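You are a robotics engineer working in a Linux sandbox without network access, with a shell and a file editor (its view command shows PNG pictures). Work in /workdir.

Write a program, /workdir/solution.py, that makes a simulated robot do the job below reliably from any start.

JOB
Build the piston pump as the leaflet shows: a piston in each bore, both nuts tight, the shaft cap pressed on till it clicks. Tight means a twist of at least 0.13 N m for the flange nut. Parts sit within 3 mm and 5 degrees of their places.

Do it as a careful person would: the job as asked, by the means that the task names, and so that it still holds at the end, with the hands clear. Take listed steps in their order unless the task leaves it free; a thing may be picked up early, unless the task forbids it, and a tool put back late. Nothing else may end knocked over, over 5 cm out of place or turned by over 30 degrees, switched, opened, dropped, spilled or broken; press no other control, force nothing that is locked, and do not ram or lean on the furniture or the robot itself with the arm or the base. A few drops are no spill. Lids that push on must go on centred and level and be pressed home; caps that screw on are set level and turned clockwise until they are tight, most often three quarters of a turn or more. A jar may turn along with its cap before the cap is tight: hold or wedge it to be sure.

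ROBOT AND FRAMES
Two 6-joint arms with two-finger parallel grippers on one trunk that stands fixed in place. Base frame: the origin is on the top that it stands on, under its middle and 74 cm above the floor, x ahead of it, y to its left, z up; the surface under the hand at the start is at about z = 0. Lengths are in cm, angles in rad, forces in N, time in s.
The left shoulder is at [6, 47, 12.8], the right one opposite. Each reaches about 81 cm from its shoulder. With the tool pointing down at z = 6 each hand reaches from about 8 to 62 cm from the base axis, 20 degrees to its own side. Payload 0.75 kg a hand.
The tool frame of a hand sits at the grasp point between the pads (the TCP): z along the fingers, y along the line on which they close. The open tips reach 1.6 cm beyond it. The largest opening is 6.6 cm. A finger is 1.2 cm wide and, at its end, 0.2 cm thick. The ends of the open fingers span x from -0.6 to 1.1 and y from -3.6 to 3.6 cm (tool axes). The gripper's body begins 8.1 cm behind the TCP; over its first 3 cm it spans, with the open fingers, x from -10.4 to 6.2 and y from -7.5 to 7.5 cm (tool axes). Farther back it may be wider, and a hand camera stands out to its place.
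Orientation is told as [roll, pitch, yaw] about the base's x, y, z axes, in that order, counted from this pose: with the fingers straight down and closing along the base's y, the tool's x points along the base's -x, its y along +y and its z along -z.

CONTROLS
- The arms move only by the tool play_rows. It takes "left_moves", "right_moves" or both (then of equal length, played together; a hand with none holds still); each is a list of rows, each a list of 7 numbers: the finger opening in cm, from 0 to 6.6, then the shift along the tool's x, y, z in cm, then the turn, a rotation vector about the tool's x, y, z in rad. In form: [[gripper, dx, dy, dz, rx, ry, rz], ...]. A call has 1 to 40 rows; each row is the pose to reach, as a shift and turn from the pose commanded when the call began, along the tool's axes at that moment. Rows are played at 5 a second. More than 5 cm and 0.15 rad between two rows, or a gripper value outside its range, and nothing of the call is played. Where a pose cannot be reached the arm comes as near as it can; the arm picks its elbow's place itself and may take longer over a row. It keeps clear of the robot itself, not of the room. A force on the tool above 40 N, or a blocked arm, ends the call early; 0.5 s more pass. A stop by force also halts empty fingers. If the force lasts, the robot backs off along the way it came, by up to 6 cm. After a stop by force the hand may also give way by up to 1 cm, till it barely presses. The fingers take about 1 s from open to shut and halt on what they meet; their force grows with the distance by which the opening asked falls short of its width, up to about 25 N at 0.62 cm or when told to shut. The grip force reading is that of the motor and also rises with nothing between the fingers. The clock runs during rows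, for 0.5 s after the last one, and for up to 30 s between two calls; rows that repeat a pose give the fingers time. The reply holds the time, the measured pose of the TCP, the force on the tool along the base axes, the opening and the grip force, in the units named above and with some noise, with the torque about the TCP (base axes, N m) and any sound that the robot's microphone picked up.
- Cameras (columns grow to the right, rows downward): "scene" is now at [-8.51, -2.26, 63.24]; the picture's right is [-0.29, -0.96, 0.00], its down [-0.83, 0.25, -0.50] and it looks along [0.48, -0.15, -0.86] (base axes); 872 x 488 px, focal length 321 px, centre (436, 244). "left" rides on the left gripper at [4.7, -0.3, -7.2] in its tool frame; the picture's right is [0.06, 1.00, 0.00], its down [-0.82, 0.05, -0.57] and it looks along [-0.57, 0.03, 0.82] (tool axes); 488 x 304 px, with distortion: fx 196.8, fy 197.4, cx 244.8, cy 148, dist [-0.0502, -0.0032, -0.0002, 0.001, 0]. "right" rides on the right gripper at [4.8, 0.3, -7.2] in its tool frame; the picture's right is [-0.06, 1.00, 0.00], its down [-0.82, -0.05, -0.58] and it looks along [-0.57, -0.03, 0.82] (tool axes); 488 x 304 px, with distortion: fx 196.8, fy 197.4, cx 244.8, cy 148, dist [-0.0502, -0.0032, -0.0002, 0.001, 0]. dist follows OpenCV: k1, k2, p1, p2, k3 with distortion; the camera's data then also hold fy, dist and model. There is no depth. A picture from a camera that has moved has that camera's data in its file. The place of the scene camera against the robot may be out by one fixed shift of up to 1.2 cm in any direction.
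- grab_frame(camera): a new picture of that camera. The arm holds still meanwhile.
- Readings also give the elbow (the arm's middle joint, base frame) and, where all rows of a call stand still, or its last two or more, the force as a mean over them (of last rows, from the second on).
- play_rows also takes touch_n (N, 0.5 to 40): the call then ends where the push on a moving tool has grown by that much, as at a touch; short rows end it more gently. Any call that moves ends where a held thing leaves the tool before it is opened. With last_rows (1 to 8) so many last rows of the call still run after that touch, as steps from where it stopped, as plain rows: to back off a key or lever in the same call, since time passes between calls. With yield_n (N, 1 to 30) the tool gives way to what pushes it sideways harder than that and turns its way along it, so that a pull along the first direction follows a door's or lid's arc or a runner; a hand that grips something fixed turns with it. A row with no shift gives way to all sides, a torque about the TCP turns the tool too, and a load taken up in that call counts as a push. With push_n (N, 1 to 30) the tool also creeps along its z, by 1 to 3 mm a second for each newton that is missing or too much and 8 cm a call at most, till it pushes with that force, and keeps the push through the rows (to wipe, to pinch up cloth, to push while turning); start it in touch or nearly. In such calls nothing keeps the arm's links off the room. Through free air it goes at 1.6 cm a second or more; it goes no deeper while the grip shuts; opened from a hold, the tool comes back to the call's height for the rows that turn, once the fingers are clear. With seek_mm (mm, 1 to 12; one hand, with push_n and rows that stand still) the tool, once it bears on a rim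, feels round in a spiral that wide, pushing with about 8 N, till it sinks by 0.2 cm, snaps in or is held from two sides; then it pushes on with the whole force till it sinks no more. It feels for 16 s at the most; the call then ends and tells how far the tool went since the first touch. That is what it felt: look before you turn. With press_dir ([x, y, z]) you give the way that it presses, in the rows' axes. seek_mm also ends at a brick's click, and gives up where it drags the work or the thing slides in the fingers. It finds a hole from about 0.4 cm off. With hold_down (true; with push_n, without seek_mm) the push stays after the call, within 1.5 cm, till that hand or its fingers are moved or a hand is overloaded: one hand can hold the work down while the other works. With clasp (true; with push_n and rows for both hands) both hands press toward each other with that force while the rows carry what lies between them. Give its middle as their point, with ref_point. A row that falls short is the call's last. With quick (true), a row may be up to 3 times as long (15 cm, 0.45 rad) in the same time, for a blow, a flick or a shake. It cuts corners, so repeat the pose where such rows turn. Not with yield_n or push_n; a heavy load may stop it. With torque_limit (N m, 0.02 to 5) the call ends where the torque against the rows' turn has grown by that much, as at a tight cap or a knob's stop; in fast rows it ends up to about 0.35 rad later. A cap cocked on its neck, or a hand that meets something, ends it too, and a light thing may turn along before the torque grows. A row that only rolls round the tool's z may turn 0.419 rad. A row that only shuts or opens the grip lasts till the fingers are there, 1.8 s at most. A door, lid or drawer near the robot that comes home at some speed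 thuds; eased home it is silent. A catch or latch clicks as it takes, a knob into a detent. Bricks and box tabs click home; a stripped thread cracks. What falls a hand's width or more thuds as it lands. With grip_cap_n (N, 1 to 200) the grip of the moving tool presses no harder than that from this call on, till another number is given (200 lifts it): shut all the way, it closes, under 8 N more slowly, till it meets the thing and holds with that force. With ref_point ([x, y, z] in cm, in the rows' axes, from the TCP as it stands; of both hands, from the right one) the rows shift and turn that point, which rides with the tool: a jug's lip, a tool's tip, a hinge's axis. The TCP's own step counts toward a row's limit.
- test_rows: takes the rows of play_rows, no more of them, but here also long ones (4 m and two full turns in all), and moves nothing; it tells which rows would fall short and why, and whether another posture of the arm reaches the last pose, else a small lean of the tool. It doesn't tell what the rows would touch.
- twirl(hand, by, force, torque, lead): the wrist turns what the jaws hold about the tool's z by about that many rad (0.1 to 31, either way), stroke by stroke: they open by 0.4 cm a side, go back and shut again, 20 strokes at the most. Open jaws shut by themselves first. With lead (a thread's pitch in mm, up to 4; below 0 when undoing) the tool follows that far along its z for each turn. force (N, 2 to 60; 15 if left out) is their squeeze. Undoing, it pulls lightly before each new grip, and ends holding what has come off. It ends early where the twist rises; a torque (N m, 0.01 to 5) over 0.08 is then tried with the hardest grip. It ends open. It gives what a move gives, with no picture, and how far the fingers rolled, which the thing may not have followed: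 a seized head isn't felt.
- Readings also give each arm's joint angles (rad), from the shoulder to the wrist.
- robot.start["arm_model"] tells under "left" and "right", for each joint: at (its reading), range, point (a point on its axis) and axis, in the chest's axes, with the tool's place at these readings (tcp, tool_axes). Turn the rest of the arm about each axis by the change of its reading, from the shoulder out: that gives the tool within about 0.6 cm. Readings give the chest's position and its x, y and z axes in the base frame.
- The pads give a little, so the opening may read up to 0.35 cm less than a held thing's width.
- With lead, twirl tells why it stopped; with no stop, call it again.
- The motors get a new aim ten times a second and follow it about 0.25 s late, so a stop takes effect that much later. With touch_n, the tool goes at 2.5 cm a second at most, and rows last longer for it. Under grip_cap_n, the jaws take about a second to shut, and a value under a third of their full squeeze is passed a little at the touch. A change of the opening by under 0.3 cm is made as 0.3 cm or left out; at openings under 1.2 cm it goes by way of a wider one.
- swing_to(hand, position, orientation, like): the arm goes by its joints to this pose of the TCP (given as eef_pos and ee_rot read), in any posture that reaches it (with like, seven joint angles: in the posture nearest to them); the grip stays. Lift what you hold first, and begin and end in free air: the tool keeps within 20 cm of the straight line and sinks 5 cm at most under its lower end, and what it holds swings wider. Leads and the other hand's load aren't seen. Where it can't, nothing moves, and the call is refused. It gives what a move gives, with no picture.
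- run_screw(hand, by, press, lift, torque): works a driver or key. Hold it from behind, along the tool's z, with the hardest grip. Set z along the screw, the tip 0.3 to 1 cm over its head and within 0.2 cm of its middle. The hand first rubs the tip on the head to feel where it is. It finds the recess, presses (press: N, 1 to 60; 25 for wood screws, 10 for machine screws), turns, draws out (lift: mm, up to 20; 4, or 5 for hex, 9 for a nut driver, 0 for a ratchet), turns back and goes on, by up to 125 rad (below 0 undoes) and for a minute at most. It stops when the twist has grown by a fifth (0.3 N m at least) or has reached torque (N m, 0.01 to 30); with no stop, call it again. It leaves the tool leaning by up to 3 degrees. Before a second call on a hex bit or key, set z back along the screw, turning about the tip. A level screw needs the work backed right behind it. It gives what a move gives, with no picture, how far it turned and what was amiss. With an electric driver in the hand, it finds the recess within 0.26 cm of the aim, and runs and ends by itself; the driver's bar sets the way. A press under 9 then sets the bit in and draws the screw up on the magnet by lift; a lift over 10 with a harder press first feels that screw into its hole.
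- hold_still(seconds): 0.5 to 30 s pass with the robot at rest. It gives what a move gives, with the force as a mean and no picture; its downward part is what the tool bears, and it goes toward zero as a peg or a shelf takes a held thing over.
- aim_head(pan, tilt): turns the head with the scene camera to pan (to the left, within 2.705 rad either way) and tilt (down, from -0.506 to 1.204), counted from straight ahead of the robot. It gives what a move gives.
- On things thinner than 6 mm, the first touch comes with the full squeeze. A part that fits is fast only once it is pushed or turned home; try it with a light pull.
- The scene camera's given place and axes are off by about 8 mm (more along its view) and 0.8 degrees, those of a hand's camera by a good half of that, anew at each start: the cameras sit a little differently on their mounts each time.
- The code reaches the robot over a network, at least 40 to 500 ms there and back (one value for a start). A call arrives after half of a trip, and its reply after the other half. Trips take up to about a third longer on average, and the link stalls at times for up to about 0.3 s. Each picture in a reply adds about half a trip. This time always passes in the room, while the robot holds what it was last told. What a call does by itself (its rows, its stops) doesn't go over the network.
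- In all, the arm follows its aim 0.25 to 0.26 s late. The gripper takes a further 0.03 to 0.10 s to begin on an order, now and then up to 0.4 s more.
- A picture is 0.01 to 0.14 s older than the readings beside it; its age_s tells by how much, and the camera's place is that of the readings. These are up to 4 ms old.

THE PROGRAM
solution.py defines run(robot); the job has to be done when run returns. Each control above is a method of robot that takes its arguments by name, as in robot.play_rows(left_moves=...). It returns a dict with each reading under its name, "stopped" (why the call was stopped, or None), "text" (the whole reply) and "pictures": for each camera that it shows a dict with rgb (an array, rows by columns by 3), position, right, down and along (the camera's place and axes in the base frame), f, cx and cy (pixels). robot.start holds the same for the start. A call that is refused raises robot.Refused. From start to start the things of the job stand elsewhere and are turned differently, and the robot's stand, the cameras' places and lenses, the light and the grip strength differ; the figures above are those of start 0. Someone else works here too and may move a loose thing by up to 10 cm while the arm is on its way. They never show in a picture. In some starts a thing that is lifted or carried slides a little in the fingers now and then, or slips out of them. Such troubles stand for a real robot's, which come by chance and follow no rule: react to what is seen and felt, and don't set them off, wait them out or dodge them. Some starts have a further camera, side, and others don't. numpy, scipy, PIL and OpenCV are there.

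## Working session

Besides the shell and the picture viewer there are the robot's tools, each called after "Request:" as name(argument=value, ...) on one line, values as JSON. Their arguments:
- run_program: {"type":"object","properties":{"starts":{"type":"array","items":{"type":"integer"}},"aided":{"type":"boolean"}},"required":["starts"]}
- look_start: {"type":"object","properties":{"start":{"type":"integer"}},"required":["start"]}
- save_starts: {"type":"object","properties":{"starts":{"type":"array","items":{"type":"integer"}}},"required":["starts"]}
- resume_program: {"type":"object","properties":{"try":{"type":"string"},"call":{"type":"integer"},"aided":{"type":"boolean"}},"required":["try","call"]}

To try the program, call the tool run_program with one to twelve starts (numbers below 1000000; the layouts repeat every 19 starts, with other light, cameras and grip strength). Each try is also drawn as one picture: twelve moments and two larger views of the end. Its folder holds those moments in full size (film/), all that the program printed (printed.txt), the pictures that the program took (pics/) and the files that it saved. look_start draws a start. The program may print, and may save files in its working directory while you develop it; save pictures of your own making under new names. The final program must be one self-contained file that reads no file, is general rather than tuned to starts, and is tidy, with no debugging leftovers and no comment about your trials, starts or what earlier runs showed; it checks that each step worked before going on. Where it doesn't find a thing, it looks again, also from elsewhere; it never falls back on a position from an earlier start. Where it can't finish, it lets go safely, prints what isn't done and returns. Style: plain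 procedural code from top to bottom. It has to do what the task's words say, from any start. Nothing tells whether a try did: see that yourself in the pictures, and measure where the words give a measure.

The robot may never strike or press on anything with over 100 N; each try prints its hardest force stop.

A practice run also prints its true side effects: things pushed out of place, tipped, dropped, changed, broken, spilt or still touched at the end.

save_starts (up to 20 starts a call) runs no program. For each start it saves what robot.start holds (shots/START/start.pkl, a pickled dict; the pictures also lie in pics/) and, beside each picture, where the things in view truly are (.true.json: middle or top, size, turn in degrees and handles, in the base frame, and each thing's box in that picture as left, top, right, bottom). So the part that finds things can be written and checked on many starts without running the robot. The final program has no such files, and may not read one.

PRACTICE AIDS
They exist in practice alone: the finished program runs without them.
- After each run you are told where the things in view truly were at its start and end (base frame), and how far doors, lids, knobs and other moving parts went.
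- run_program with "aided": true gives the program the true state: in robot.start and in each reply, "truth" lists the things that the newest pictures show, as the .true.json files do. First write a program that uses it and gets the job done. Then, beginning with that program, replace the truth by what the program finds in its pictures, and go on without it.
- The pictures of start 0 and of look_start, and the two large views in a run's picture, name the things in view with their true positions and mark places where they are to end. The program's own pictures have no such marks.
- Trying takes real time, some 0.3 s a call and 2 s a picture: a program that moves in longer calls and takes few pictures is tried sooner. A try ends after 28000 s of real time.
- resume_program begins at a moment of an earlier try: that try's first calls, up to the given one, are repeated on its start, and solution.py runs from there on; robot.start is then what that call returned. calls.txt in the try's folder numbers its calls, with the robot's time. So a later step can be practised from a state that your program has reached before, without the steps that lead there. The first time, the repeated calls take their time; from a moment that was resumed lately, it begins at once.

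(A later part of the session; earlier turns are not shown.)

View /tmp/f.png

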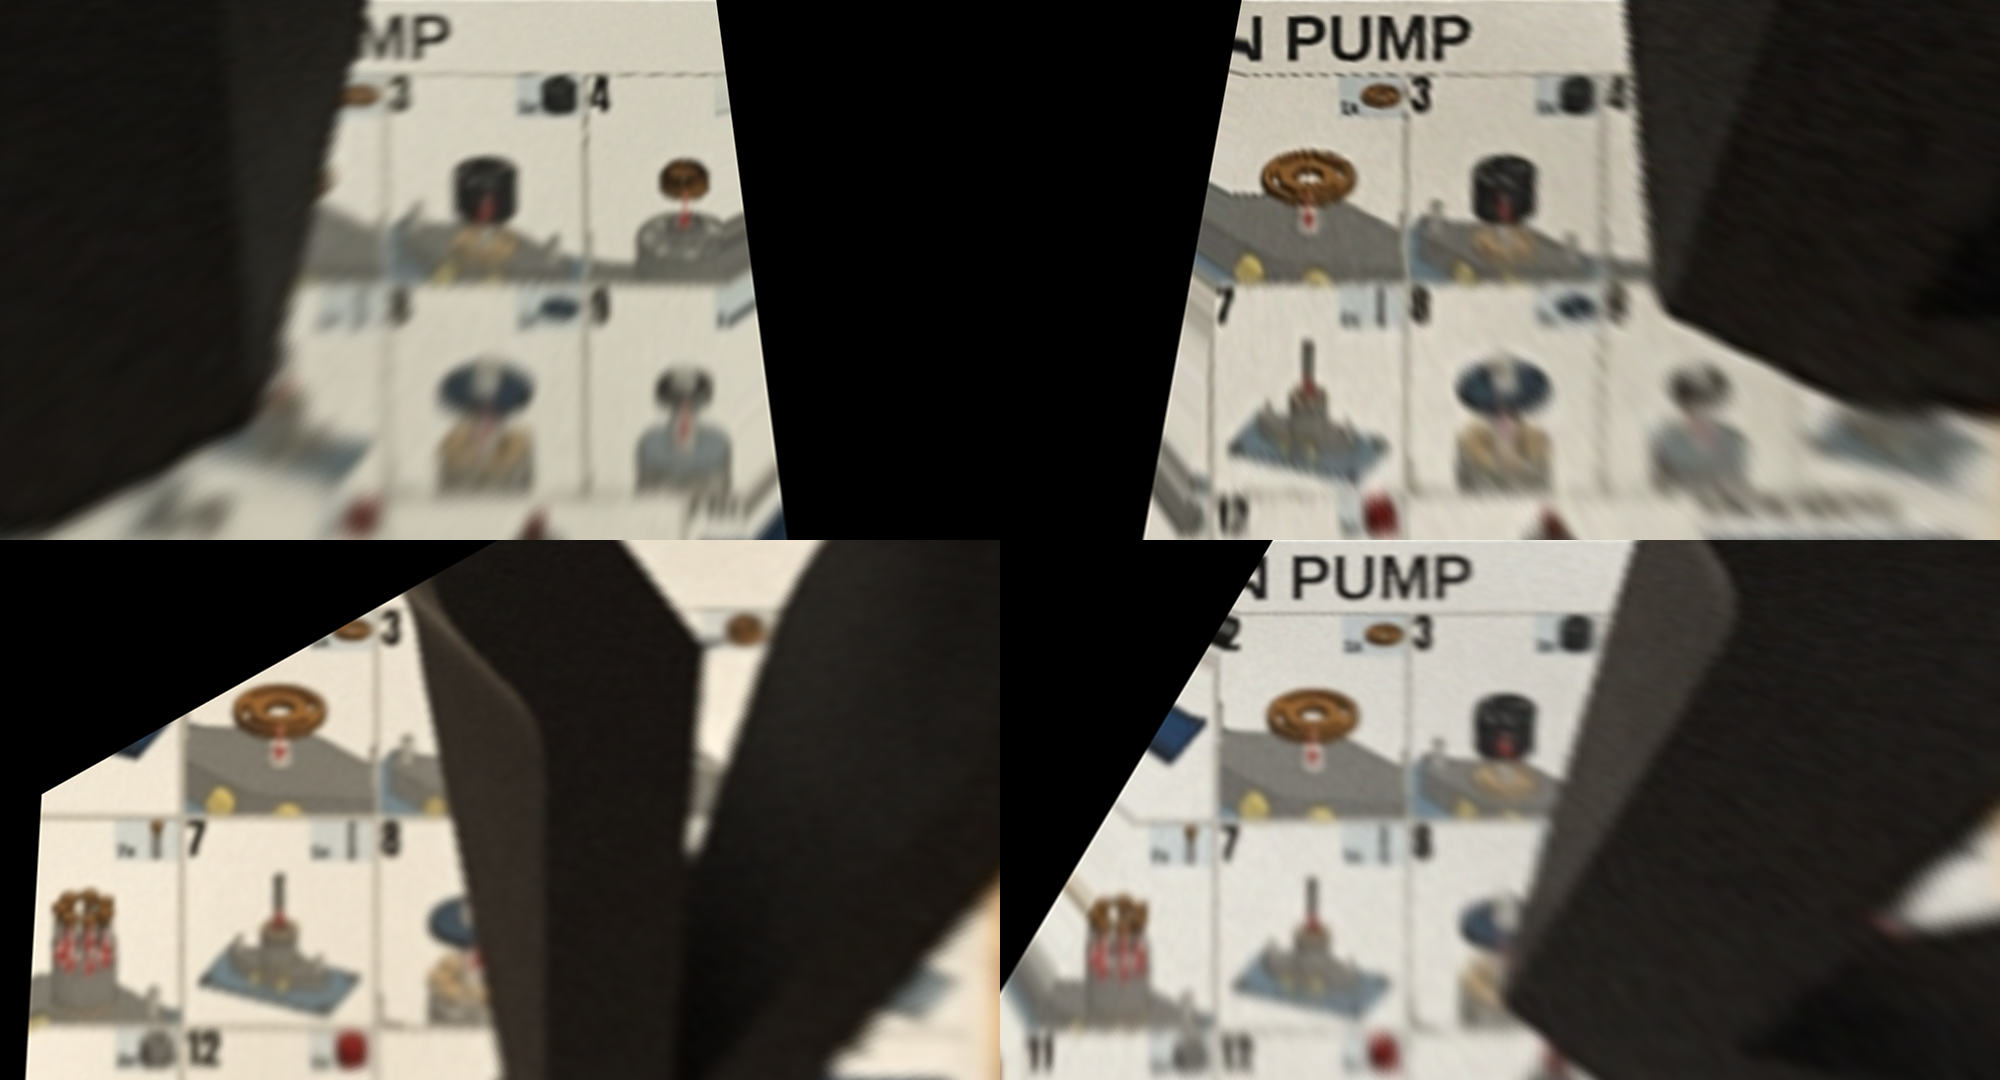

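```bash
cd /workdir/dev; ls; wc -l src/*.py; cat src/a_geometry.py
```

```text
V0.pkl
V1.pkl
V2.pkl
V3.pkl
crop.py
f1.py
f2.py
harness.py
kin.py
lib.py
mk.sh
mont.py
o1.py
o2.py
o3.py
o4.py
o5.py
o6.py
o7.py
off.py
p.json
p1.py
src
t1.py
t2.py
t3.py
t4.py
t5.py
x1.py
x2.py
x3.py
x4.py
xlib.py
  192 src/a_geometry.py
  277 src/b_arm.py
  203 src/c_vision.py
  177 src/d_find.py
  849 total
"""Assembles the piston pump with two arms and their hand cameras.

Every thing has an edge model. Fitting these models to the pictures feeds one Kalman filter, which holds the poses
of the things together with the errors of the arms and cameras. Lengths are in cm, angles in rad.
"""
import cv2
import numpy as np
from scipy.spatial.transform import Rotation

HANDS = ('left', 'right')
ARMS = {}
BODIES = {}
STATE = {}
TURN = 2 * np.pi
inv = np.linalg.inv
norm = np.linalg.norm


# ---------------------------------------------------------------- poses

def frame(position=(0, 0, 0), rotation=(0, 0, 0)):
    pose = np.eye(4)
    pose[:3, :3] = cv2.Rodrigues(np.array(rotation, float))[0]
    pose[:3, 3] = position
    return pose


def upright(x=0.0, y=0.0, z=0.0, yaw=0.0):
    return frame((x, y, z), (0, 0, yaw))


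def raised(pose, height):
    return upright(z=height) @ pose


def twist(pose):
    return np.r_[pose[:3, 3], Rotation.from_matrix(pose[:3, :3]).as_rotvec()]


def adjoint(pose):
    turn = pose[:3, :3]
    return np.block([[turn, np.cross(pose[:3, 3], turn.T).T], [np.zeros((3, 3)), turn]])


def moved(pose, points):
    return points @ pose[:3, :3].T + pose[:3, 3]


def yaw_of(pose):
    return np.arctan2(pose[1, 0], pose[0, 0])


def lean_of(pose):
    return np.arccos(np.clip(pose[2, 2], -1, 1))


def wrapped(angle, period=TURN):
    return (angle + period / 2) % period - period / 2


def polar(radius, angle):
    return radius * np.cos(angle), radius * np.sin(angle)


# ---------------------------------------------------------------- shapes
# A shape is a list of pieces: ('edge', points with tangents), ('wall', an upright cylinder whose outline depends
# on the view) and ('solid', the faces of a convex volume, which hides edges and is kept clear of).

FACES = 22


def ring(radius, z, x=0.0, y=0.0, start=0.0, end=TURN):
    count = int(np.clip(radius * (end - start) / 0.3, 6, 44))
    angle = start + (end - start) * (np.arange(count) + 0.5) / count
    cos, sin = np.cos(angle), np.sin(angle)
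    return [('edge', np.c_[x + radius * cos, y + radius * sin, z + 0 * cos, -sin, cos, 0 * cos])]


def line(first, last, spacing=0.6):
    first, span = np.array(first, float), np.subtract(last, first)
    count = int(np.clip(norm(span) / spacing, 3, 28))
    share = (np.arange(count)[:, None] + 0.5) / count
    return [('edge', np.c_[first + share * span, np.tile(span / norm(span), (count, 1))])]


def outline(corners, z):
    return [piece for k in range(len(corners)) for piece in line((*corners[k - 1], z), (*corners[k], z))]


def solid(faces):
    faces = np.array(faces, float)
    return [('solid', np.resize(faces / norm(faces[:, :3], axis=1, keepdims=True), (FACES, 4)))]


def prism(angles, reaches, bottom, top, x=0.0, y=0.0):
    cos, sin = np.cos(angles), np.sin(angles)
    return solid([*np.c_[cos, sin, 0 * cos, reaches + x * cos + y * sin], (0, 0, 1, top), (0, 0, -1, -bottom)])


def cuboid(length, width, bottom, top, x=0.0, y=0.0):
    return prism(np.arange(4) * TURN / 4, np.array([length, width, length, width]) / 2, bottom, top, x, y)


def block(length, width, bottom, top, x=0.0, y=0.0):
    corners = [(x + a * length / 2, y + b * width / 2) for a, b in ((-1, -1), (1, -1), (1, 1), (-1, 1))]
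    return outline(corners, top) + cuboid(length, width, bottom, top, x, y)


def rod(radius, bottom, top, x=0.0, y=0.0):
    return [('wall', (x, y, radius, bottom, top))] + prism(np.arange(20) * TURN / 20, radius * 0.99, bottom, top, x, y)


def disc(radius, bottom, top, x=0.0, y=0.0):
    return rod(radius, bottom, top, x, y) + ring(radius, top, x, y) + ring(radius, bottom, x, y)


def seven_holes(radius, z):
    return [piece for k in range(7) for piece in ring(radius, z, *polar(BORE_CIRCLE, k * TURN / 7))]


def flange(bottom, top):
    bend = np.arccos((4.0 - 1.6) / STUD)
    pieces = []
    for z in (bottom, top):
        for side, base in ((1, 0.0), (-1, np.pi)):
            pieces += ring(1.6, z, side * STUD, 0, base - bend, base + bend)
            pieces += ring(4.0, z, 0, 0, base + bend, base + np.pi - bend)
            for flank in (base + bend, base - bend):
                x, y = polar(1.6, flank)
                pieces += line((*polar(4.0, flank), z), (side * STUD + x, y, z))
    half = np.array([-bend, -0.8, -0.4, 0, 0.4, 0.8, bend, 1.45, 1.69])
    angles = np.r_[half, half + np.pi]
    return pieces + prism(angles, np.maximum(4.0, STUD * np.abs(np.cos(angles)) + 1.6) - 0.03, bottom, top)


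def fingers(opening):
    pieces = []
    for side in (1, -1):
        y = opening / 2
        pieces += line((0.915, side * (y + 0.299), 1.4), (1.505, side * (y + 1.616), -1.6), 0.22)
        pieces += line((0.0, side * (y - 0.009), 1.628), (0.75, side * (y + 0.007), 1.66), 0.15)
        pieces += line((-0.195, side * (y + 0.019), 1.4), (-2.318, side * (y + 0.605), -4.4), 0.22)
        pieces += solid([(0, 0, 1, 1.6), (0, 0, -1, 7.0), (1, 0, 0.197, 1.17), (-1, 0, 0.366, 0.69),
                         (0, -side, -0.101, -y - 0.18), (0, side, 0.439, y + 0.89)])
        pieces += cuboid(2.6, 2.5, -7.0, -2.6, 1.3, side * (y + 1.7))
    return pieces


STUD = 6.8
BORE_CIRCLE = 2.1
PISTON_SOCKETS = [(-6, -2), (-2, -2), (2, -2), (6, -2), (-4, 2), (0, 2), (4, 2)]
SHAPES = {
    'base': block(22, 12, 0, 1.2) + flange(1.2, 4.0) + rod(0.79, 4.0, 5.5) + ring(0.66, 5.6)
    + [piece for x in (-1, 1) for piece in rod(0.49, 4.0, 6.9, x * STUD) + ring(0.41, 7.0, x * STUD)
       + cuboid(1.5, 2.0, 1.2, 2.8, x * 2.1, -4.2) + ring(0.75, 1.3, x * 10, 5) + ring(0.75, 1.3, x * 10, -5)],
    'plate rack': block(25, 8, 0, 1.2),
    'piston rack': block(17, 8.4, 0, 1.2) + [piece for at in PISTON_SOCKETS for piece in block(2.4, 2.4, 1.2, 3, *at)],
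    'shaft rack': block(16, 9, 0, 1.2) + block(3.2, 3.2, 1.2, 4, 5.5, 2.2),
    'valve plate': disc(2.88, 0, 0.6) + ring(0.91, 0.6)
    + [piece for r in (1.83, 2.36) for a in (0, np.pi) for piece in ring(r, 0.6, start=a + 0.5, end=a + 2.6)],
    'barrel': disc(2.88, 0, 3.97) + rod(1.0, 4, 5) + ring(1.0, 5) + ring(0.87, 5) + seven_holes(0.6, 3.97),
    'collar': disc(1.49, 0, 0.9) + rod(1.25, 0.9, 1.4) + ring(1.25, 1.4) + ring(1.09, 1.4),
    'retainer': disc(2.88, 0, 0.4) + ring(1.325, 0.4) + seven_holes(0.61, 0.4),
    'piston': disc(0.79, 4.35, 4.7) + rod(0.54, 0.1, 4.35) + ring(0.5, 0.05),
    'shaft': rod(0.79, 0.1, 10.7) + ring(0.72, 10.78) + ring(0.75, 0.05),
    'thrust plate': disc(2.88, 0, 0.6) + ring(0.91, 0.6),
    'bearing': disc(1.74, 0, 1.1) + ring(0.87, 1.1) + ring(1.12, 1.1) + ring(1.43, 1.1),
    'housing': flange(0, 1.2) + disc(3.58, 1.2, 7.8) + disc(2.39, 7.8, 9.8) + ring(0.95, 9.8)
    + ring(0.54, 1.2, STUD) + ring(0.54, 1.2, -STUD),
    'nut': rod(1.09, 0, 0.2) + ring(1.09, 0.2) + ring(0.5, 1.4) + prism(np.arange(6) * TURN / 6 + TURN / 12, 0.84, 0, 1.4)
    + outline([polar(0.98, k * TURN / 6) for k in range(6)], 1.4),
    'cap': disc(1.09, 0, 1.9),
    'leaflet': [piece for x in (-21, 21) for piece in line((x, 0, 0), (x, 15.3, 26.4), 1.5)]
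    + line((-21, 0, 0.1), (21, 0, 0.1), 1.5) + line((-21, 15.3, 26.4), (21, 15.3, 26.4), 1.5)
    + solid([(1, 0, 0, 21), (-1, 0, 0, 21), (0, 0, -1, 0), (0, 0, 1, 26.5), (0, -26.4, 15.3, 0), (0, 26.5, 3.7, 511)]),
}
RACKS = {
    'plate rack': {'valve plate': (-8.5, 0, 2.4), 'retainer': (0, 0, 2.4), 'thrust plate': (8.5, 0, 2.4)},
    'piston rack': {f'piston {k + 1}': (*at, 1.2) for k, at in enumerate(PISTON_SOCKETS)},
    'shaft rack': {'collar': (-5.5, 2.2, 1.2), 'bearing': (0, 2.0, 1.2), 'shaft': (5.5, 2.2, 1.2),
                   'nut 1': (-5.5, -2.6, 1.2), 'nut 2': (-0.5, -2.6, 1.2), 'cap': (4.5, -2.8, 1.2)},
}


def kind_of(name):
    return name.rstrip(' 1234567')


def pieces_of(shape, kind):
    return [data for sort, data in shape if sort == kind]
```

```bash
cd /workdir/dev; cat src/b_arm.py
```

```text
# ---------------------------------------------------------------- arm geometry

LOWEST = np.array([-2.95, -1.70, 0.10, -2.95, 0.15, -2.92])
HIGHEST = np.array([2.95, 1.17, 3.00, 2.95, 2.15, 2.92])
POINTING_DOWN = np.diag([-1.0, 1.0, -1.0, 1.0])


def about_y(angle):
    cos, sin = np.cos(angle), np.sin(angle)
    return np.array([[cos, 0, sin], [0, 1, 0], [-sin, 0, cos]])


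def about_z(angle):
    cos, sin = np.cos(angle), np.sin(angle)
    return np.array([[cos, -sin, 0], [sin, cos, 0], [0, 0, 1]])


def links(hand, q):
    """The tool's pose at these joint angles, with a point on each joint's axis and the axes."""
    upper = about_z(q[0]) @ about_y(q[1])
    fore = upper @ about_y(q[2]) @ about_z(q[3])
    tool = np.eye(4)
    tool[:3, :3] = fore @ about_y(q[4]) @ about_z(q[5])
    shoulder = ARMS[hand]['shoulder']
    elbow = shoulder + upper @ (6, 0, 30)
    wrist = elbow + 30 * fore[:, 2]
    tool[:3, 3] = wrist + 20 * tool[:3, 2]
    return (tool, np.array([shoulder, shoulder, elbow, wrist, wrist, wrist]),
            np.array([(0, 0, 1), upper[:, 1], upper[:, 1], fore[:, 2], fore[:, 1], tool[:3, 2]]))


def joints_for(hand, tool):
    wrist = tool[:3, 3] - 20 * tool[:3, 2] - ARMS[hand]['shoulder']
    upper, crank = np.hypot(6, 30), np.arctan2(6, 30)
    bend = np.arccos(np.clip((wrist @ wrist - upper ** 2 - 900) / (60 * upper), -1, 1))
    waist = np.arctan2(wrist[1], wrist[0])
    rise = np.arctan2(np.hypot(*wrist[:2]), wrist[2]) - np.arctan2(30 * np.sin(bend), upper + 30 * np.cos(bend))
    rest = (about_z(waist) @ about_y(rise + bend)).T @ tool[:3, :3]
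    return np.array([waist, rise - crank, bend + crank, np.arctan2(rest[1, 2], rest[0, 2]),
                     np.arccos(np.clip(rest[2, 2], -1, 1)), np.arctan2(rest[2, 1], -rest[2, 0])])


def in_range(q, margin=0.0):
    return bool(np.all(q > LOWEST + margin) and np.all(q < HIGHEST - margin) and q[2] > 0.45 + margin)


def error_terms(q):
    """How the eight error parameters (six offsets, and the sag of shoulder and elbow) show in the joints."""
    terms = np.eye(6, 8)
    terms[2, 7] = np.sin(q[1] + q[2]) - 0.8
    terms[1, 6] = np.sin(q[1] + 0.2) + 0.6 * terms[2, 7] - 0.4
    return terms


def true_tool(hand, q):
    """Where the tool truly is when the motors read q."""
    arm = ARMS[hand]
    tool = links(hand, q + error_terms(q) @ arm['errors'][:8])[0]
    return frame(arm['errors'][8:11]) @ tool @ frame(arm['errors'][11:14], arm['errors'][14:])


def motor_angles(hand, tool):
    """What the motors must read for the tool to be truly at this pose."""
    errors = ARMS[hand]['errors']
    q = joints_for(hand, frame(-errors[8:11]) @ tool @ inv(frame(errors[11:14], errors[14:])))
    return q - error_terms(q) @ errors[:8]


def tool_pose(position, heading, tilt=0.0):
    """The tool at a position, its camera looking along the heading, its fingers tilted that way from straight down."""
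    return upright(*position, heading) @ frame(rotation=(0, -tilt, 0)) @ POINTING_DOWN


def bearing_from(hand, point):
    shoulder = ARMS[hand]['shoulder']
    return np.arctan2(point[1] - shoulder[1], point[0] - shoulder[0])


def range_from(hand, point):
    return norm(point[:2] - ARMS[hand]['shoulder'][:2])


# ---------------------------------------------------------------- the filter

SLOT = 6
DRIFT = np.array([0.06, 0.06, 0.06, 0.003, 0.003, 0.003])
ARM_DOUBT = np.r_[0.015, 0.015, 0.015, 0.03, 0.03, 0.03, 0.008, 0.008, 0.6, 0.6, 0.6, DRIFT]
MOUNT_DOUBT = (0.3, 0.3, 0.55, 0.006, 0.006, 0.006)
MOUNTS = {'left': frame((4.76, -0.28, -7.15), (-0.4898, -0.4619, 1.4594)),
          'right': frame((4.76, 0.29, -7.15), (-0.4686, -0.4981, 1.5740))}


def new_slot(size):
    used = len(STATE['cov'])
    STATE['cov'] = np.pad(STATE['cov'], (0, size))
    return slice(used, used + size)


def forget(slot, doubt):
    STATE['cov'][slot, :] = 0
    STATE['cov'][:, slot] = 0
    STATE['cov'][slot, slot] = np.diag(np.square(doubt))


def loosen(name, doubt):
    slot = BODIES[name]['slot']
    STATE['cov'][slot, slot] += np.diag(np.square(doubt))


def place_body(name, parent, pose, doubt):
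    """Enters a body, or enters it anew, at a pose relative to its parent: another body, a hand or the room (None)."""
    slot = BODIES[name]['slot'] if name in BODIES else STATE['spare'].pop() if STATE['spare'] else new_slot(SLOT)
    BODIES[name] = {'parent': parent, 'pose': pose, 'slot': slot}
    forget(slot, doubt)


def pose_of(name):
    if name is None:
        return np.eye(4)
    if name in ARMS:
        return true_tool(name, ARMS[name]['q'])
    return pose_of(BODIES[name]['parent']) @ BODIES[name]['pose']


def sensitivity(name):
    """How a body's pose in the room changes with the filter's state."""
    if name is None:
        return np.zeros((6, len(STATE['cov'])))
    if name in BODIES:
        result = sensitivity(BODIES[name]['parent'])
        result[:, BODIES[name]['slot']] += adjoint(pose_of(name))
        return result
    arm = ARMS[name]
    terms = error_terms(arm['q'])
    _, points, axes = links(name, arm['q'] + terms @ arm['errors'][:8])
    result = sensitivity(None)
    result[:, arm['slot']] = np.c_[np.c_[np.cross(points, axes), axes].T @ terms, np.eye(6, 3), adjoint(pose_of(name))]
    return result


def relative(name, other):
    """A body's pose as seen from another, how that changes with the state, and its covariance."""
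    pose = pose_of(name)
    change = adjoint(inv(pose)) @ (sensitivity(name) - sensitivity(other))
    return inv(pose_of(other)) @ pose, change, change @ STATE['cov'] @ change.T + 1e-9 * np.eye(6)


def take_in(name, other, pose, cov):
    """Updates the filter with a better pose and covariance of one body relative to another."""
    _, change, prior = relative(name, other)
    gain = STATE['cov'] @ change.T @ inv(prior)
    for _ in range(3):
        step = gain @ twist(inv(pose_of(name)) @ pose_of(other) @ pose)
        for arm in ARMS.values():
            arm['errors'] = arm['errors'] + step[arm['slot']]
        for body in BODIES.values():
            body['pose'] = body['pose'] @ frame(step[body['slot']][:3], step[body['slot']][3:])
    result = STATE['cov'] - gain @ (prior - cov) @ gain.T
    STATE['cov'] = (result + result.T) / 2


def let_drift(hand, keep):
    """The part of an arm's error that its model does not explain fades and is renewed as the arm moves."""
    arm = ARMS[hand]
    slot = slice(arm['slot'].stop - SLOT, arm['slot'].stop)
    arm['errors'][-SLOT:] *= keep
    STATE['cov'][slot, :] *= keep
    STATE['cov'][:, slot] *= keep
    STATE['cov'][slot, slot] += np.diag((1 - keep ** 2) * DRIFT ** 2)


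def read_tool(reply, hand):
    turn = Rotation.from_euler('xyz', reply[hand + '_ee_rot']).as_rotvec()
    return frame(reply[hand + '_eef_pos'], turn) @ POINTING_DOWN


def note(reply):
    for hand, arm in ARMS.items():
        q = joints_for(hand, read_tool(reply, hand))
        let_drift(hand, np.exp(-0.002 - norm(q - arm['q']) / 0.5))
        arm['q'], arm['width'] = q, reply[hand + '_width']
    return reply


def begin(robot):
    start = robot.start
    STATE.update(robot=robot, cov=np.zeros((0, 0)), spare=[])
    for hand in HANDS:
        arm = ARMS[hand] = {'shoulder': np.round(np.add(start['chest position'], start['arm_model'][hand]['point'][1]), 1),
                            'errors': np.zeros(len(ARM_DOUBT)), 'slot': new_slot(len(ARM_DOUBT)), 'lead': LEAD.copy(),
                            'width': start[hand + '_width'], 'opening': OPEN, 'held': None}
        tool = read_tool(start, hand)
        arm['q'] = arm['command'] = joints_for(hand, tool)
        arm['camera shift'] = start['pictures'][hand]['position'] - (tool @ MOUNTS[hand])[:3, 3]
        forget(arm['slot'], ARM_DOUBT)
        place_body(hand + ' camera', hand, MOUNTS[hand], MOUNT_DOUBT)
        place_body(hand + ' fingers', hand, np.eye(4), np.full(6, 1e-4))


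# ---------------------------------------------------------------- moving

OPEN = 6.6
LEAD = np.array([[-3, -32, -15, -3, -5, -4], [3, -4, 3, 3, 5, 4]]) / 1000
LEAD_RANGE = np.array([12, 30, 20, 8, 14, 12]) / 1000
ROWS_PER_CALL = 28


def send(hand, commands, **options):
    """Plays joint commands as rows, with the opening last asked for."""
    arm = ARMS[hand]
    while True:
        batch, commands = commands[:ROWS_PER_CALL], commands[ROWS_PER_CALL:]
        back = inv(links(hand, arm['command'])[0])
        rows = [[float(arm['opening']), *twist(back @ links(hand, q)[0]).tolist()] for q in batch]
        reply = note(STATE['robot'].play_rows(**{hand + '_moves': rows}, **options))
        arm['command'] = arm['q'] if reply['stopped'] else batch[-1]
        if reply['stopped'] or not len(commands):
            return reply


def follow(hand, path, learn=0.6):
    """Runs through joint angles, with each command leading its joint by what friction takes in that direction."""
    arm = ARMS[hand]
    rest, lead, way, commands = arm['q'].copy(), arm['command'] - arm['q'], np.full(6, -1), []
    for q in path:
        going = np.abs(q - rest) > 0.0008
        way[going] = (q > rest)[going]
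        rest[going] = q[going]
        lead[going] = arm['lead'][way, np.arange(6)][going]
        commands.append(rest + lead)
    reply = send(hand, commands)
    if not reply['stopped']:
        for joint in np.flatnonzero(way >= 0):
            seen = arm['command'][joint] - arm['q'][joint]
            arm['lead'][way[joint], joint] += learn * (seen - arm['lead'][way[joint], joint])
        arm['lead'] = np.clip(arm['lead'], LEAD - LEAD_RANGE, LEAD + LEAD_RANGE)
    return reply


def timed(hand, path, speed):
    """Resamples a dense joint path into rows of at most that many cm, easing in and out."""
    tools = [links(hand, q)[0] for q in path]
    steps = np.array([twist(inv(a) @ b) for a, b in zip(tools, tools[1:])])
    lengths = np.maximum(norm(steps[:, :3], axis=1) / speed, norm(steps[:, 3:], axis=1) / 0.095)
    along = np.r_[0, np.cumsum(lengths + 1e-9)]
    count = int(np.ceil(along[-1] + min(1.4, along[-1] * 0.7)))
    pace = np.minimum(1, 0.45 * np.minimum(np.arange(count) + 1, np.arange(count, 0, -1)))
    marks = np.cumsum(pace) / pace.sum() * along[-1]
    return np.array([np.interp(marks, along, column) for column in np.transpose(path)]).T


def straight(hand, first, last):
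    """Joint angles along a straight line between two true poses of the tool."""
    change = twist(inv(first) @ last)
    count = 2 + int(max(norm(change[:3]), norm(change[3:]) * 15))
    return [motor_angles(hand, first @ frame(change[:3] * k, change[3:] * k)) for k in np.linspace(0, 1, count)]


def slide(hand, tool, speed=2.0, learn=0.6):
    return follow(hand, timed(hand, straight(hand, pose_of(hand), tool), speed), learn)


def set_grip(hand, opening, **options):
    ARMS[hand]['opening'] = opening
    return send(hand, [ARMS[hand]['command']] * 3, **options)


def swing(hand, tool):
    """A move by the robot's own planner, after which the commanded pose is known exactly."""
    arm = ARMS[hand]
    q = motor_angles(hand, tool)
    goal = links(hand, q)[0] @ POINTING_DOWN
    note(STATE['robot'].swing_to(hand=hand, position=goal[:3, 3].tolist(),
                                 orientation=Rotation.from_matrix(goal[:3, :3]).as_euler('xyz').tolist()))
    arm['command'] = q
```

```bash
cd /workdir/dev; cat src/c_vision.py
```

```text
# ---------------------------------------------------------------- fitting edge models to pictures

BORDER = np.array([26, 16])
RANDOM = np.random.default_rng(0)


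def shape_of(name):
    if kind_of(name) in SHAPES:
        return SHAPES[kind_of(name)]
    return fingers(ARMS[BODIES[name]['parent']]['width']) if name.endswith('fingers') else []


def solids_of(names, origin):
    """The faces of these bodies' solids, in the frame whose pose is given."""
    found = [np.zeros((0, FACES, 4))]
    for name in names:
        faces = np.array(pieces_of(shape_of(name), 'solid')).reshape(-1, FACES, 4)
        pose = inv(origin) @ pose_of(name)
        normals = faces[..., :3] @ pose[:3, :3].T
        found.append(np.dstack([normals, faces[..., 3] + normals @ pose[:3, 3]]))
    return np.concatenate(found)


def hidden(points, eye, solids, skip, grow):
    """Which points the solids hide from the eye. Each line of sight starts a little way off its point."""
    sight = eye - points
    start = points + skip * sight / norm(sight, axis=1, keepdims=True)
    normals = solids[..., :3].reshape(-1, 3).T.astype(np.float32)
    outside = start.astype(np.float32) @ normals - (solids[..., 3].ravel() + grow).astype(np.float32)
    rate = sight.astype(np.float32) @ normals
    crossing = (-outside / np.where(np.abs(rate) < 1e-6, 1e-6, rate)).reshape(len(points), -1, FACES)
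    entering = (rate <= -1e-6).reshape(crossing.shape)
    return (np.where(entering, crossing, 0).max(2, initial=0) < np.where(entering, 1, crossing).min(2, initial=1)).any(1)


def edges_of(name, eye):
    """A body's edges as points with tangents, its outlines as seen from the eye included (all in its own frame)."""
    shape = shape_of(name)
    edges = pieces_of(shape, 'edge')
    for x, y, radius, bottom, top in pieces_of(shape, 'wall'):
        facing = np.arctan2(eye[1] - y, eye[0] - x)
        spread = np.arccos(min(1, radius / np.hypot(eye[0] - x, eye[1] - y)))
        for angle in (facing + spread, facing - spread) if spread > 0.3 and top - bottom > 0.8 else ():
            foot = np.add((x, y), polar(radius, angle))
            edges += pieces_of(line((*foot, bottom), (*foot, top), 0.4), 'edge')
    return np.vstack(edges)


def children(name):
    return [other for other, body in BODIES.items() if body['parent'] == name]


def project(view, points):
    return points[..., :2] / np.maximum(points[..., 2:], 1.0) * view['focal'] + view['centre']


def sample(image, pixels, how=cv2.INTER_LINEAR):
    return cv2.remap(image, pixels.astype(np.float32), None, how, borderMode=cv2.BORDER_CONSTANT)


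def visible_edges(view, name):
    """The edges of a body, and for a rack those of its parts, that the picture should show; and their share of all."""
    origin = pose_of(name)
    camera = inv(origin) @ pose_of(view['camera'])
    group = [name] + (children(name) if name in RACKS else [])
    edges = []
    for member in group:
        pose = inv(origin) @ pose_of(member)
        own = edges_of(member, (inv(pose) @ camera)[:3, 3])
        edges.append(np.c_[moved(pose, own[:, :3]), own[:, 3:] @ pose[:3, :3].T])
    edges = np.vstack(edges)
    if not name.endswith('fingers'):
        edges = edges[~hidden(edges[:, :3], camera[:3, 3], solids_of(group, origin), 0.08, -0.01)]
    total = len(edges)
    points = moved(inv(camera), edges[:, :3])
    edges = edges[(points[:, 2] > 2) & (sample(view['valid'], project(view, points)[None])[0] > 0.99)]
    others = solids_of([other for other in BODIES if other not in group], origin)
    if len(edges):
        edges = edges[~hidden(edges[:, :3], camera[:3, 3], others, 0.35, 0.1)]
    return edges, len(edges) / max(total, 1)


def linearised(view, edges, pose):
    """The edges' pixels and unit normals, and how the pixels move with the body's pose."""
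    points = moved(pose, edges[:, :3])
    scale = view['focal'][:, None] / points[:, 2, None, None]
    by_point = scale * np.concatenate([np.tile(np.eye(2), (len(points), 1, 1)), -points[:, :2, None] / points[:, 2:, None]], 2)
    by_shift = by_point @ pose[:3, :3]
    along = (by_shift @ edges[:, 3:, None])[..., 0]
    normals = np.c_[-along[:, 1], along[:, 0]] / (norm(along, axis=1, keepdims=True) + 1e-9)
    return project(view, points), normals, np.concatenate([by_shift, np.cross(edges[:, None, :3], by_shift)], 2)


def doubled(normals):
    return np.stack([normals[..., 0] ** 2 - normals[..., 1] ** 2, 2 * normals[..., 0] * normals[..., 1]], -1)


def edge_field(view, blur):
    if blur not in view['fields']:
        view['fields'][blur] = cv2.GaussianBlur(view['fields'][0], (0, 0), blur)
    return view['fields'][blur]


def likely_poses(view, edges, pose, cov):
    """Samples poses from the prior and narrows them down to those whose edges fall on edges of the picture."""
    edges = edges[::1 + len(edges) // 220]
    _, normals, motion = linearised(view, edges, pose)
    stiffness = np.einsum('nki,nkj->ij', motion, motion) / len(edges)
    reach = np.sqrt(np.trace(stiffness @ cov))
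    if reach < 0.8:
        return [pose]
    prior, weights = inv(cov), doubled(normals)
    trials = RANDOM.standard_normal((int(np.clip(reach * 150, 300, 2000)), 6)) @ np.linalg.cholesky(cov).T * 1.3
    blurs = [blur for blur in (4, 2.5, 1.5, 0.8) if blur < max(0.9, reach / 2.5)] + [0.8]
    for blur in blurs:
        points = edges[:, :3] + trials[:, None, :3] + np.cross(trials[:, None, 3:], edges[:, :3])
        scores = (sample(edge_field(view, blur), project(view, moved(pose, points))) * weights).mean((1, 2))
        scores -= 0.0008 * np.einsum('ki,ij,kj->k', trials, prior, trials)
        best = []
        for trial in trials[np.argsort(-scores)[:200]]:
            gaps = np.array(best).reshape(-1, 6) - trial
            if len(best) < 16 and np.all(np.einsum('ki,ij,kj->k', gaps, stiffness, gaps) > (0.6 + blur / 2) ** 2):
                best.append(trial)
        step = np.linalg.cholesky(inv(3 * prior + 4 * stiffness / blur ** 2))
        trials = np.vstack([best, np.repeat(best, 30, 0) + RANDOM.standard_normal((len(best) * 30, 6)) @ step.T])
    return [pose] + [pose @ frame(trial[:3], trial[3:]) for trial in best[:4]]


def nearest_edges(view, pixels, normals, window):
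    """How far along its normal each point finds an edge of the picture, and how clear that edge is."""
    steps = np.arange(-window - 1, window + 1.01, 0.5)
    strip = sample(view['image'], pixels[:, None] + normals[:, None] * steps[:, None], cv2.INTER_CUBIC)
    slope, steps = norm(strip[:, 2:] - strip[:, :-2], axis=2), steps[2:-2]
    before, middle, after = slope[:, :-2], slope[:, 1:-1], slope[:, 2:]
    merit = (middle >= before) * (middle > after) * np.sqrt(middle) * np.exp(-0.75 * (steps / window) ** 2)
    pick = np.arange(len(pixels)), merit.argmax(1)
    bend = np.minimum(before[pick] - 2 * middle[pick] + after[pick], -1e-6)
    offsets = steps[pick[1]] + np.clip(0.25 * (before[pick] - after[pick]) / bend, -0.25, 0.25)
    agreement = (sample(view['fields'][0], (pixels + normals * offsets[:, None])[None])[0] * doubled(normals)).sum(1)
    return offsets, (merit[pick] > 0) * np.clip(1.6 * agreement - 0.1, 0, 1)


def refined(view, edges, pose, prior_pose, cov):
    """Pulls a pose onto the picture's edges. Gives its merit, the share of edges found, the pose and its covariance."""
    prior = inv(cov)
    worth = min(1, 50 / len(edges)) / 0.3 ** 2
    for window in (3, 2.5, 2, 2, 1.5):
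        pixels, normals, motion = linearised(view, edges, pose)
        offsets, clarity = nearest_edges(view, pixels, normals, window)
        slopes = np.einsum('nk,nki->ni', normals, motion)
        away, step = twist(inv(prior_pose) @ pose), np.zeros(6)
        for _ in range(3):
            weights = worth * clarity / (1 + ((offsets - slopes @ step) / (0.35 * window)) ** 2)
            known = prior + slopes.T @ (slopes * weights[:, None])
            step = np.linalg.solve(known, slopes.T @ (weights * offsets) - prior @ away)
        pose = pose @ frame(step[:3], step[3:])
    support = np.mean(clarity * np.exp(-((offsets - slopes @ step) / 0.9) ** 2))
    return support - 0.002 * (away + step) @ prior @ (away + step), support, pose, inv(known)


def best_fit(view, name, search=None):
    """Fits one body. The search for it spans the filter's doubt, or at most the given one."""
    edges, share = visible_edges(view, name)
    if len(edges) < 12:
        return {'merit': 0.0, 'support': 0.0, 'share': 0.0}
    pose, _, cov = relative(name, view['camera'])
    span = cov if search is None else inv(inv(cov) + np.diag(np.array(search) ** -2.0))
    fits = [refined(view, edges, guess, pose, cov) for guess in likely_poses(view, edges, pose, span)]
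    return dict(zip(('merit', 'support', 'pose', 'cov'), max(fits, key=lambda found: found[0])), share=share)


def fit(view, name, least=0.35, search=None):
    """Fits one body and, if enough of its edges are there, takes the result into the filter."""
    found = best_fit(view, name, search)
    if found['merit'] >= least:
        take_in(name, view['camera'], found['pose'], found['cov'])
    return found['merit'] >= least


def view_of(hand, picture):
    """Undistorts a hand camera's picture and works out its edge directions."""
    axes = Rotation.from_matrix(np.transpose([picture['right'], picture['down'], picture['along']])).as_rotvec()
    ARMS[hand]['q'] = joints_for(hand, frame(picture['position'] - ARMS[hand]['camera shift'], axes) @ inv(MOUNTS[hand]))
    lens = np.array([[picture['f'], 0, picture['cx']], [0, picture.get('fy', picture['f']), picture['cy']], [0, 0, 1]])
    pinhole = lens.copy()
    pinhole[:2, 2] += BORDER
    rgb = np.asarray(picture['rgb'], np.float32)
    size = tuple((rgb.shape[1::-1] + 2 * BORDER).tolist())
    source = cv2.initUndistortRectifyMap(lens, np.array(picture.get('dist', np.zeros(5))), None, pinhole, size, cv2.CV_32FC2)[0]
    valid = cv2.erode(sample(np.ones(rgb.shape[:2], np.float32), source), np.ones((7, 7)))
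    image = cv2.GaussianBlur(cv2.remap(rgb, source, None, cv2.INTER_CUBIC, borderMode=cv2.BORDER_REPLICATE), (0, 0), 0.55)
    evened = 255 * (np.maximum(cv2.GaussianBlur(image, (0, 0), 0.5) + 12, 0) / 255) ** 0.7
    across, down = cv2.Sobel(evened, -1, 1, 0) / 8, cv2.Sobel(evened, -1, 0, 1) / 8
    field = np.dstack([(across ** 2 - down ** 2).sum(2), (2 * across * down).sum(2)])
    field *= (valid / ((across ** 2 + down ** 2).sum(2) + 6.0 ** 2))[..., None]
    return {'hand': hand, 'camera': hand + ' camera', 'q': ARMS[hand]['q'], 'image': image, 'valid': valid,
            'fields': {0: field}, 'focal': np.diag(pinhole)[:2], 'centre': pinhole[:2, 2]}


def look(hand):
    return view_of(hand, STATE['robot'].grab_frame(camera=hand)['pictures'][hand])
```

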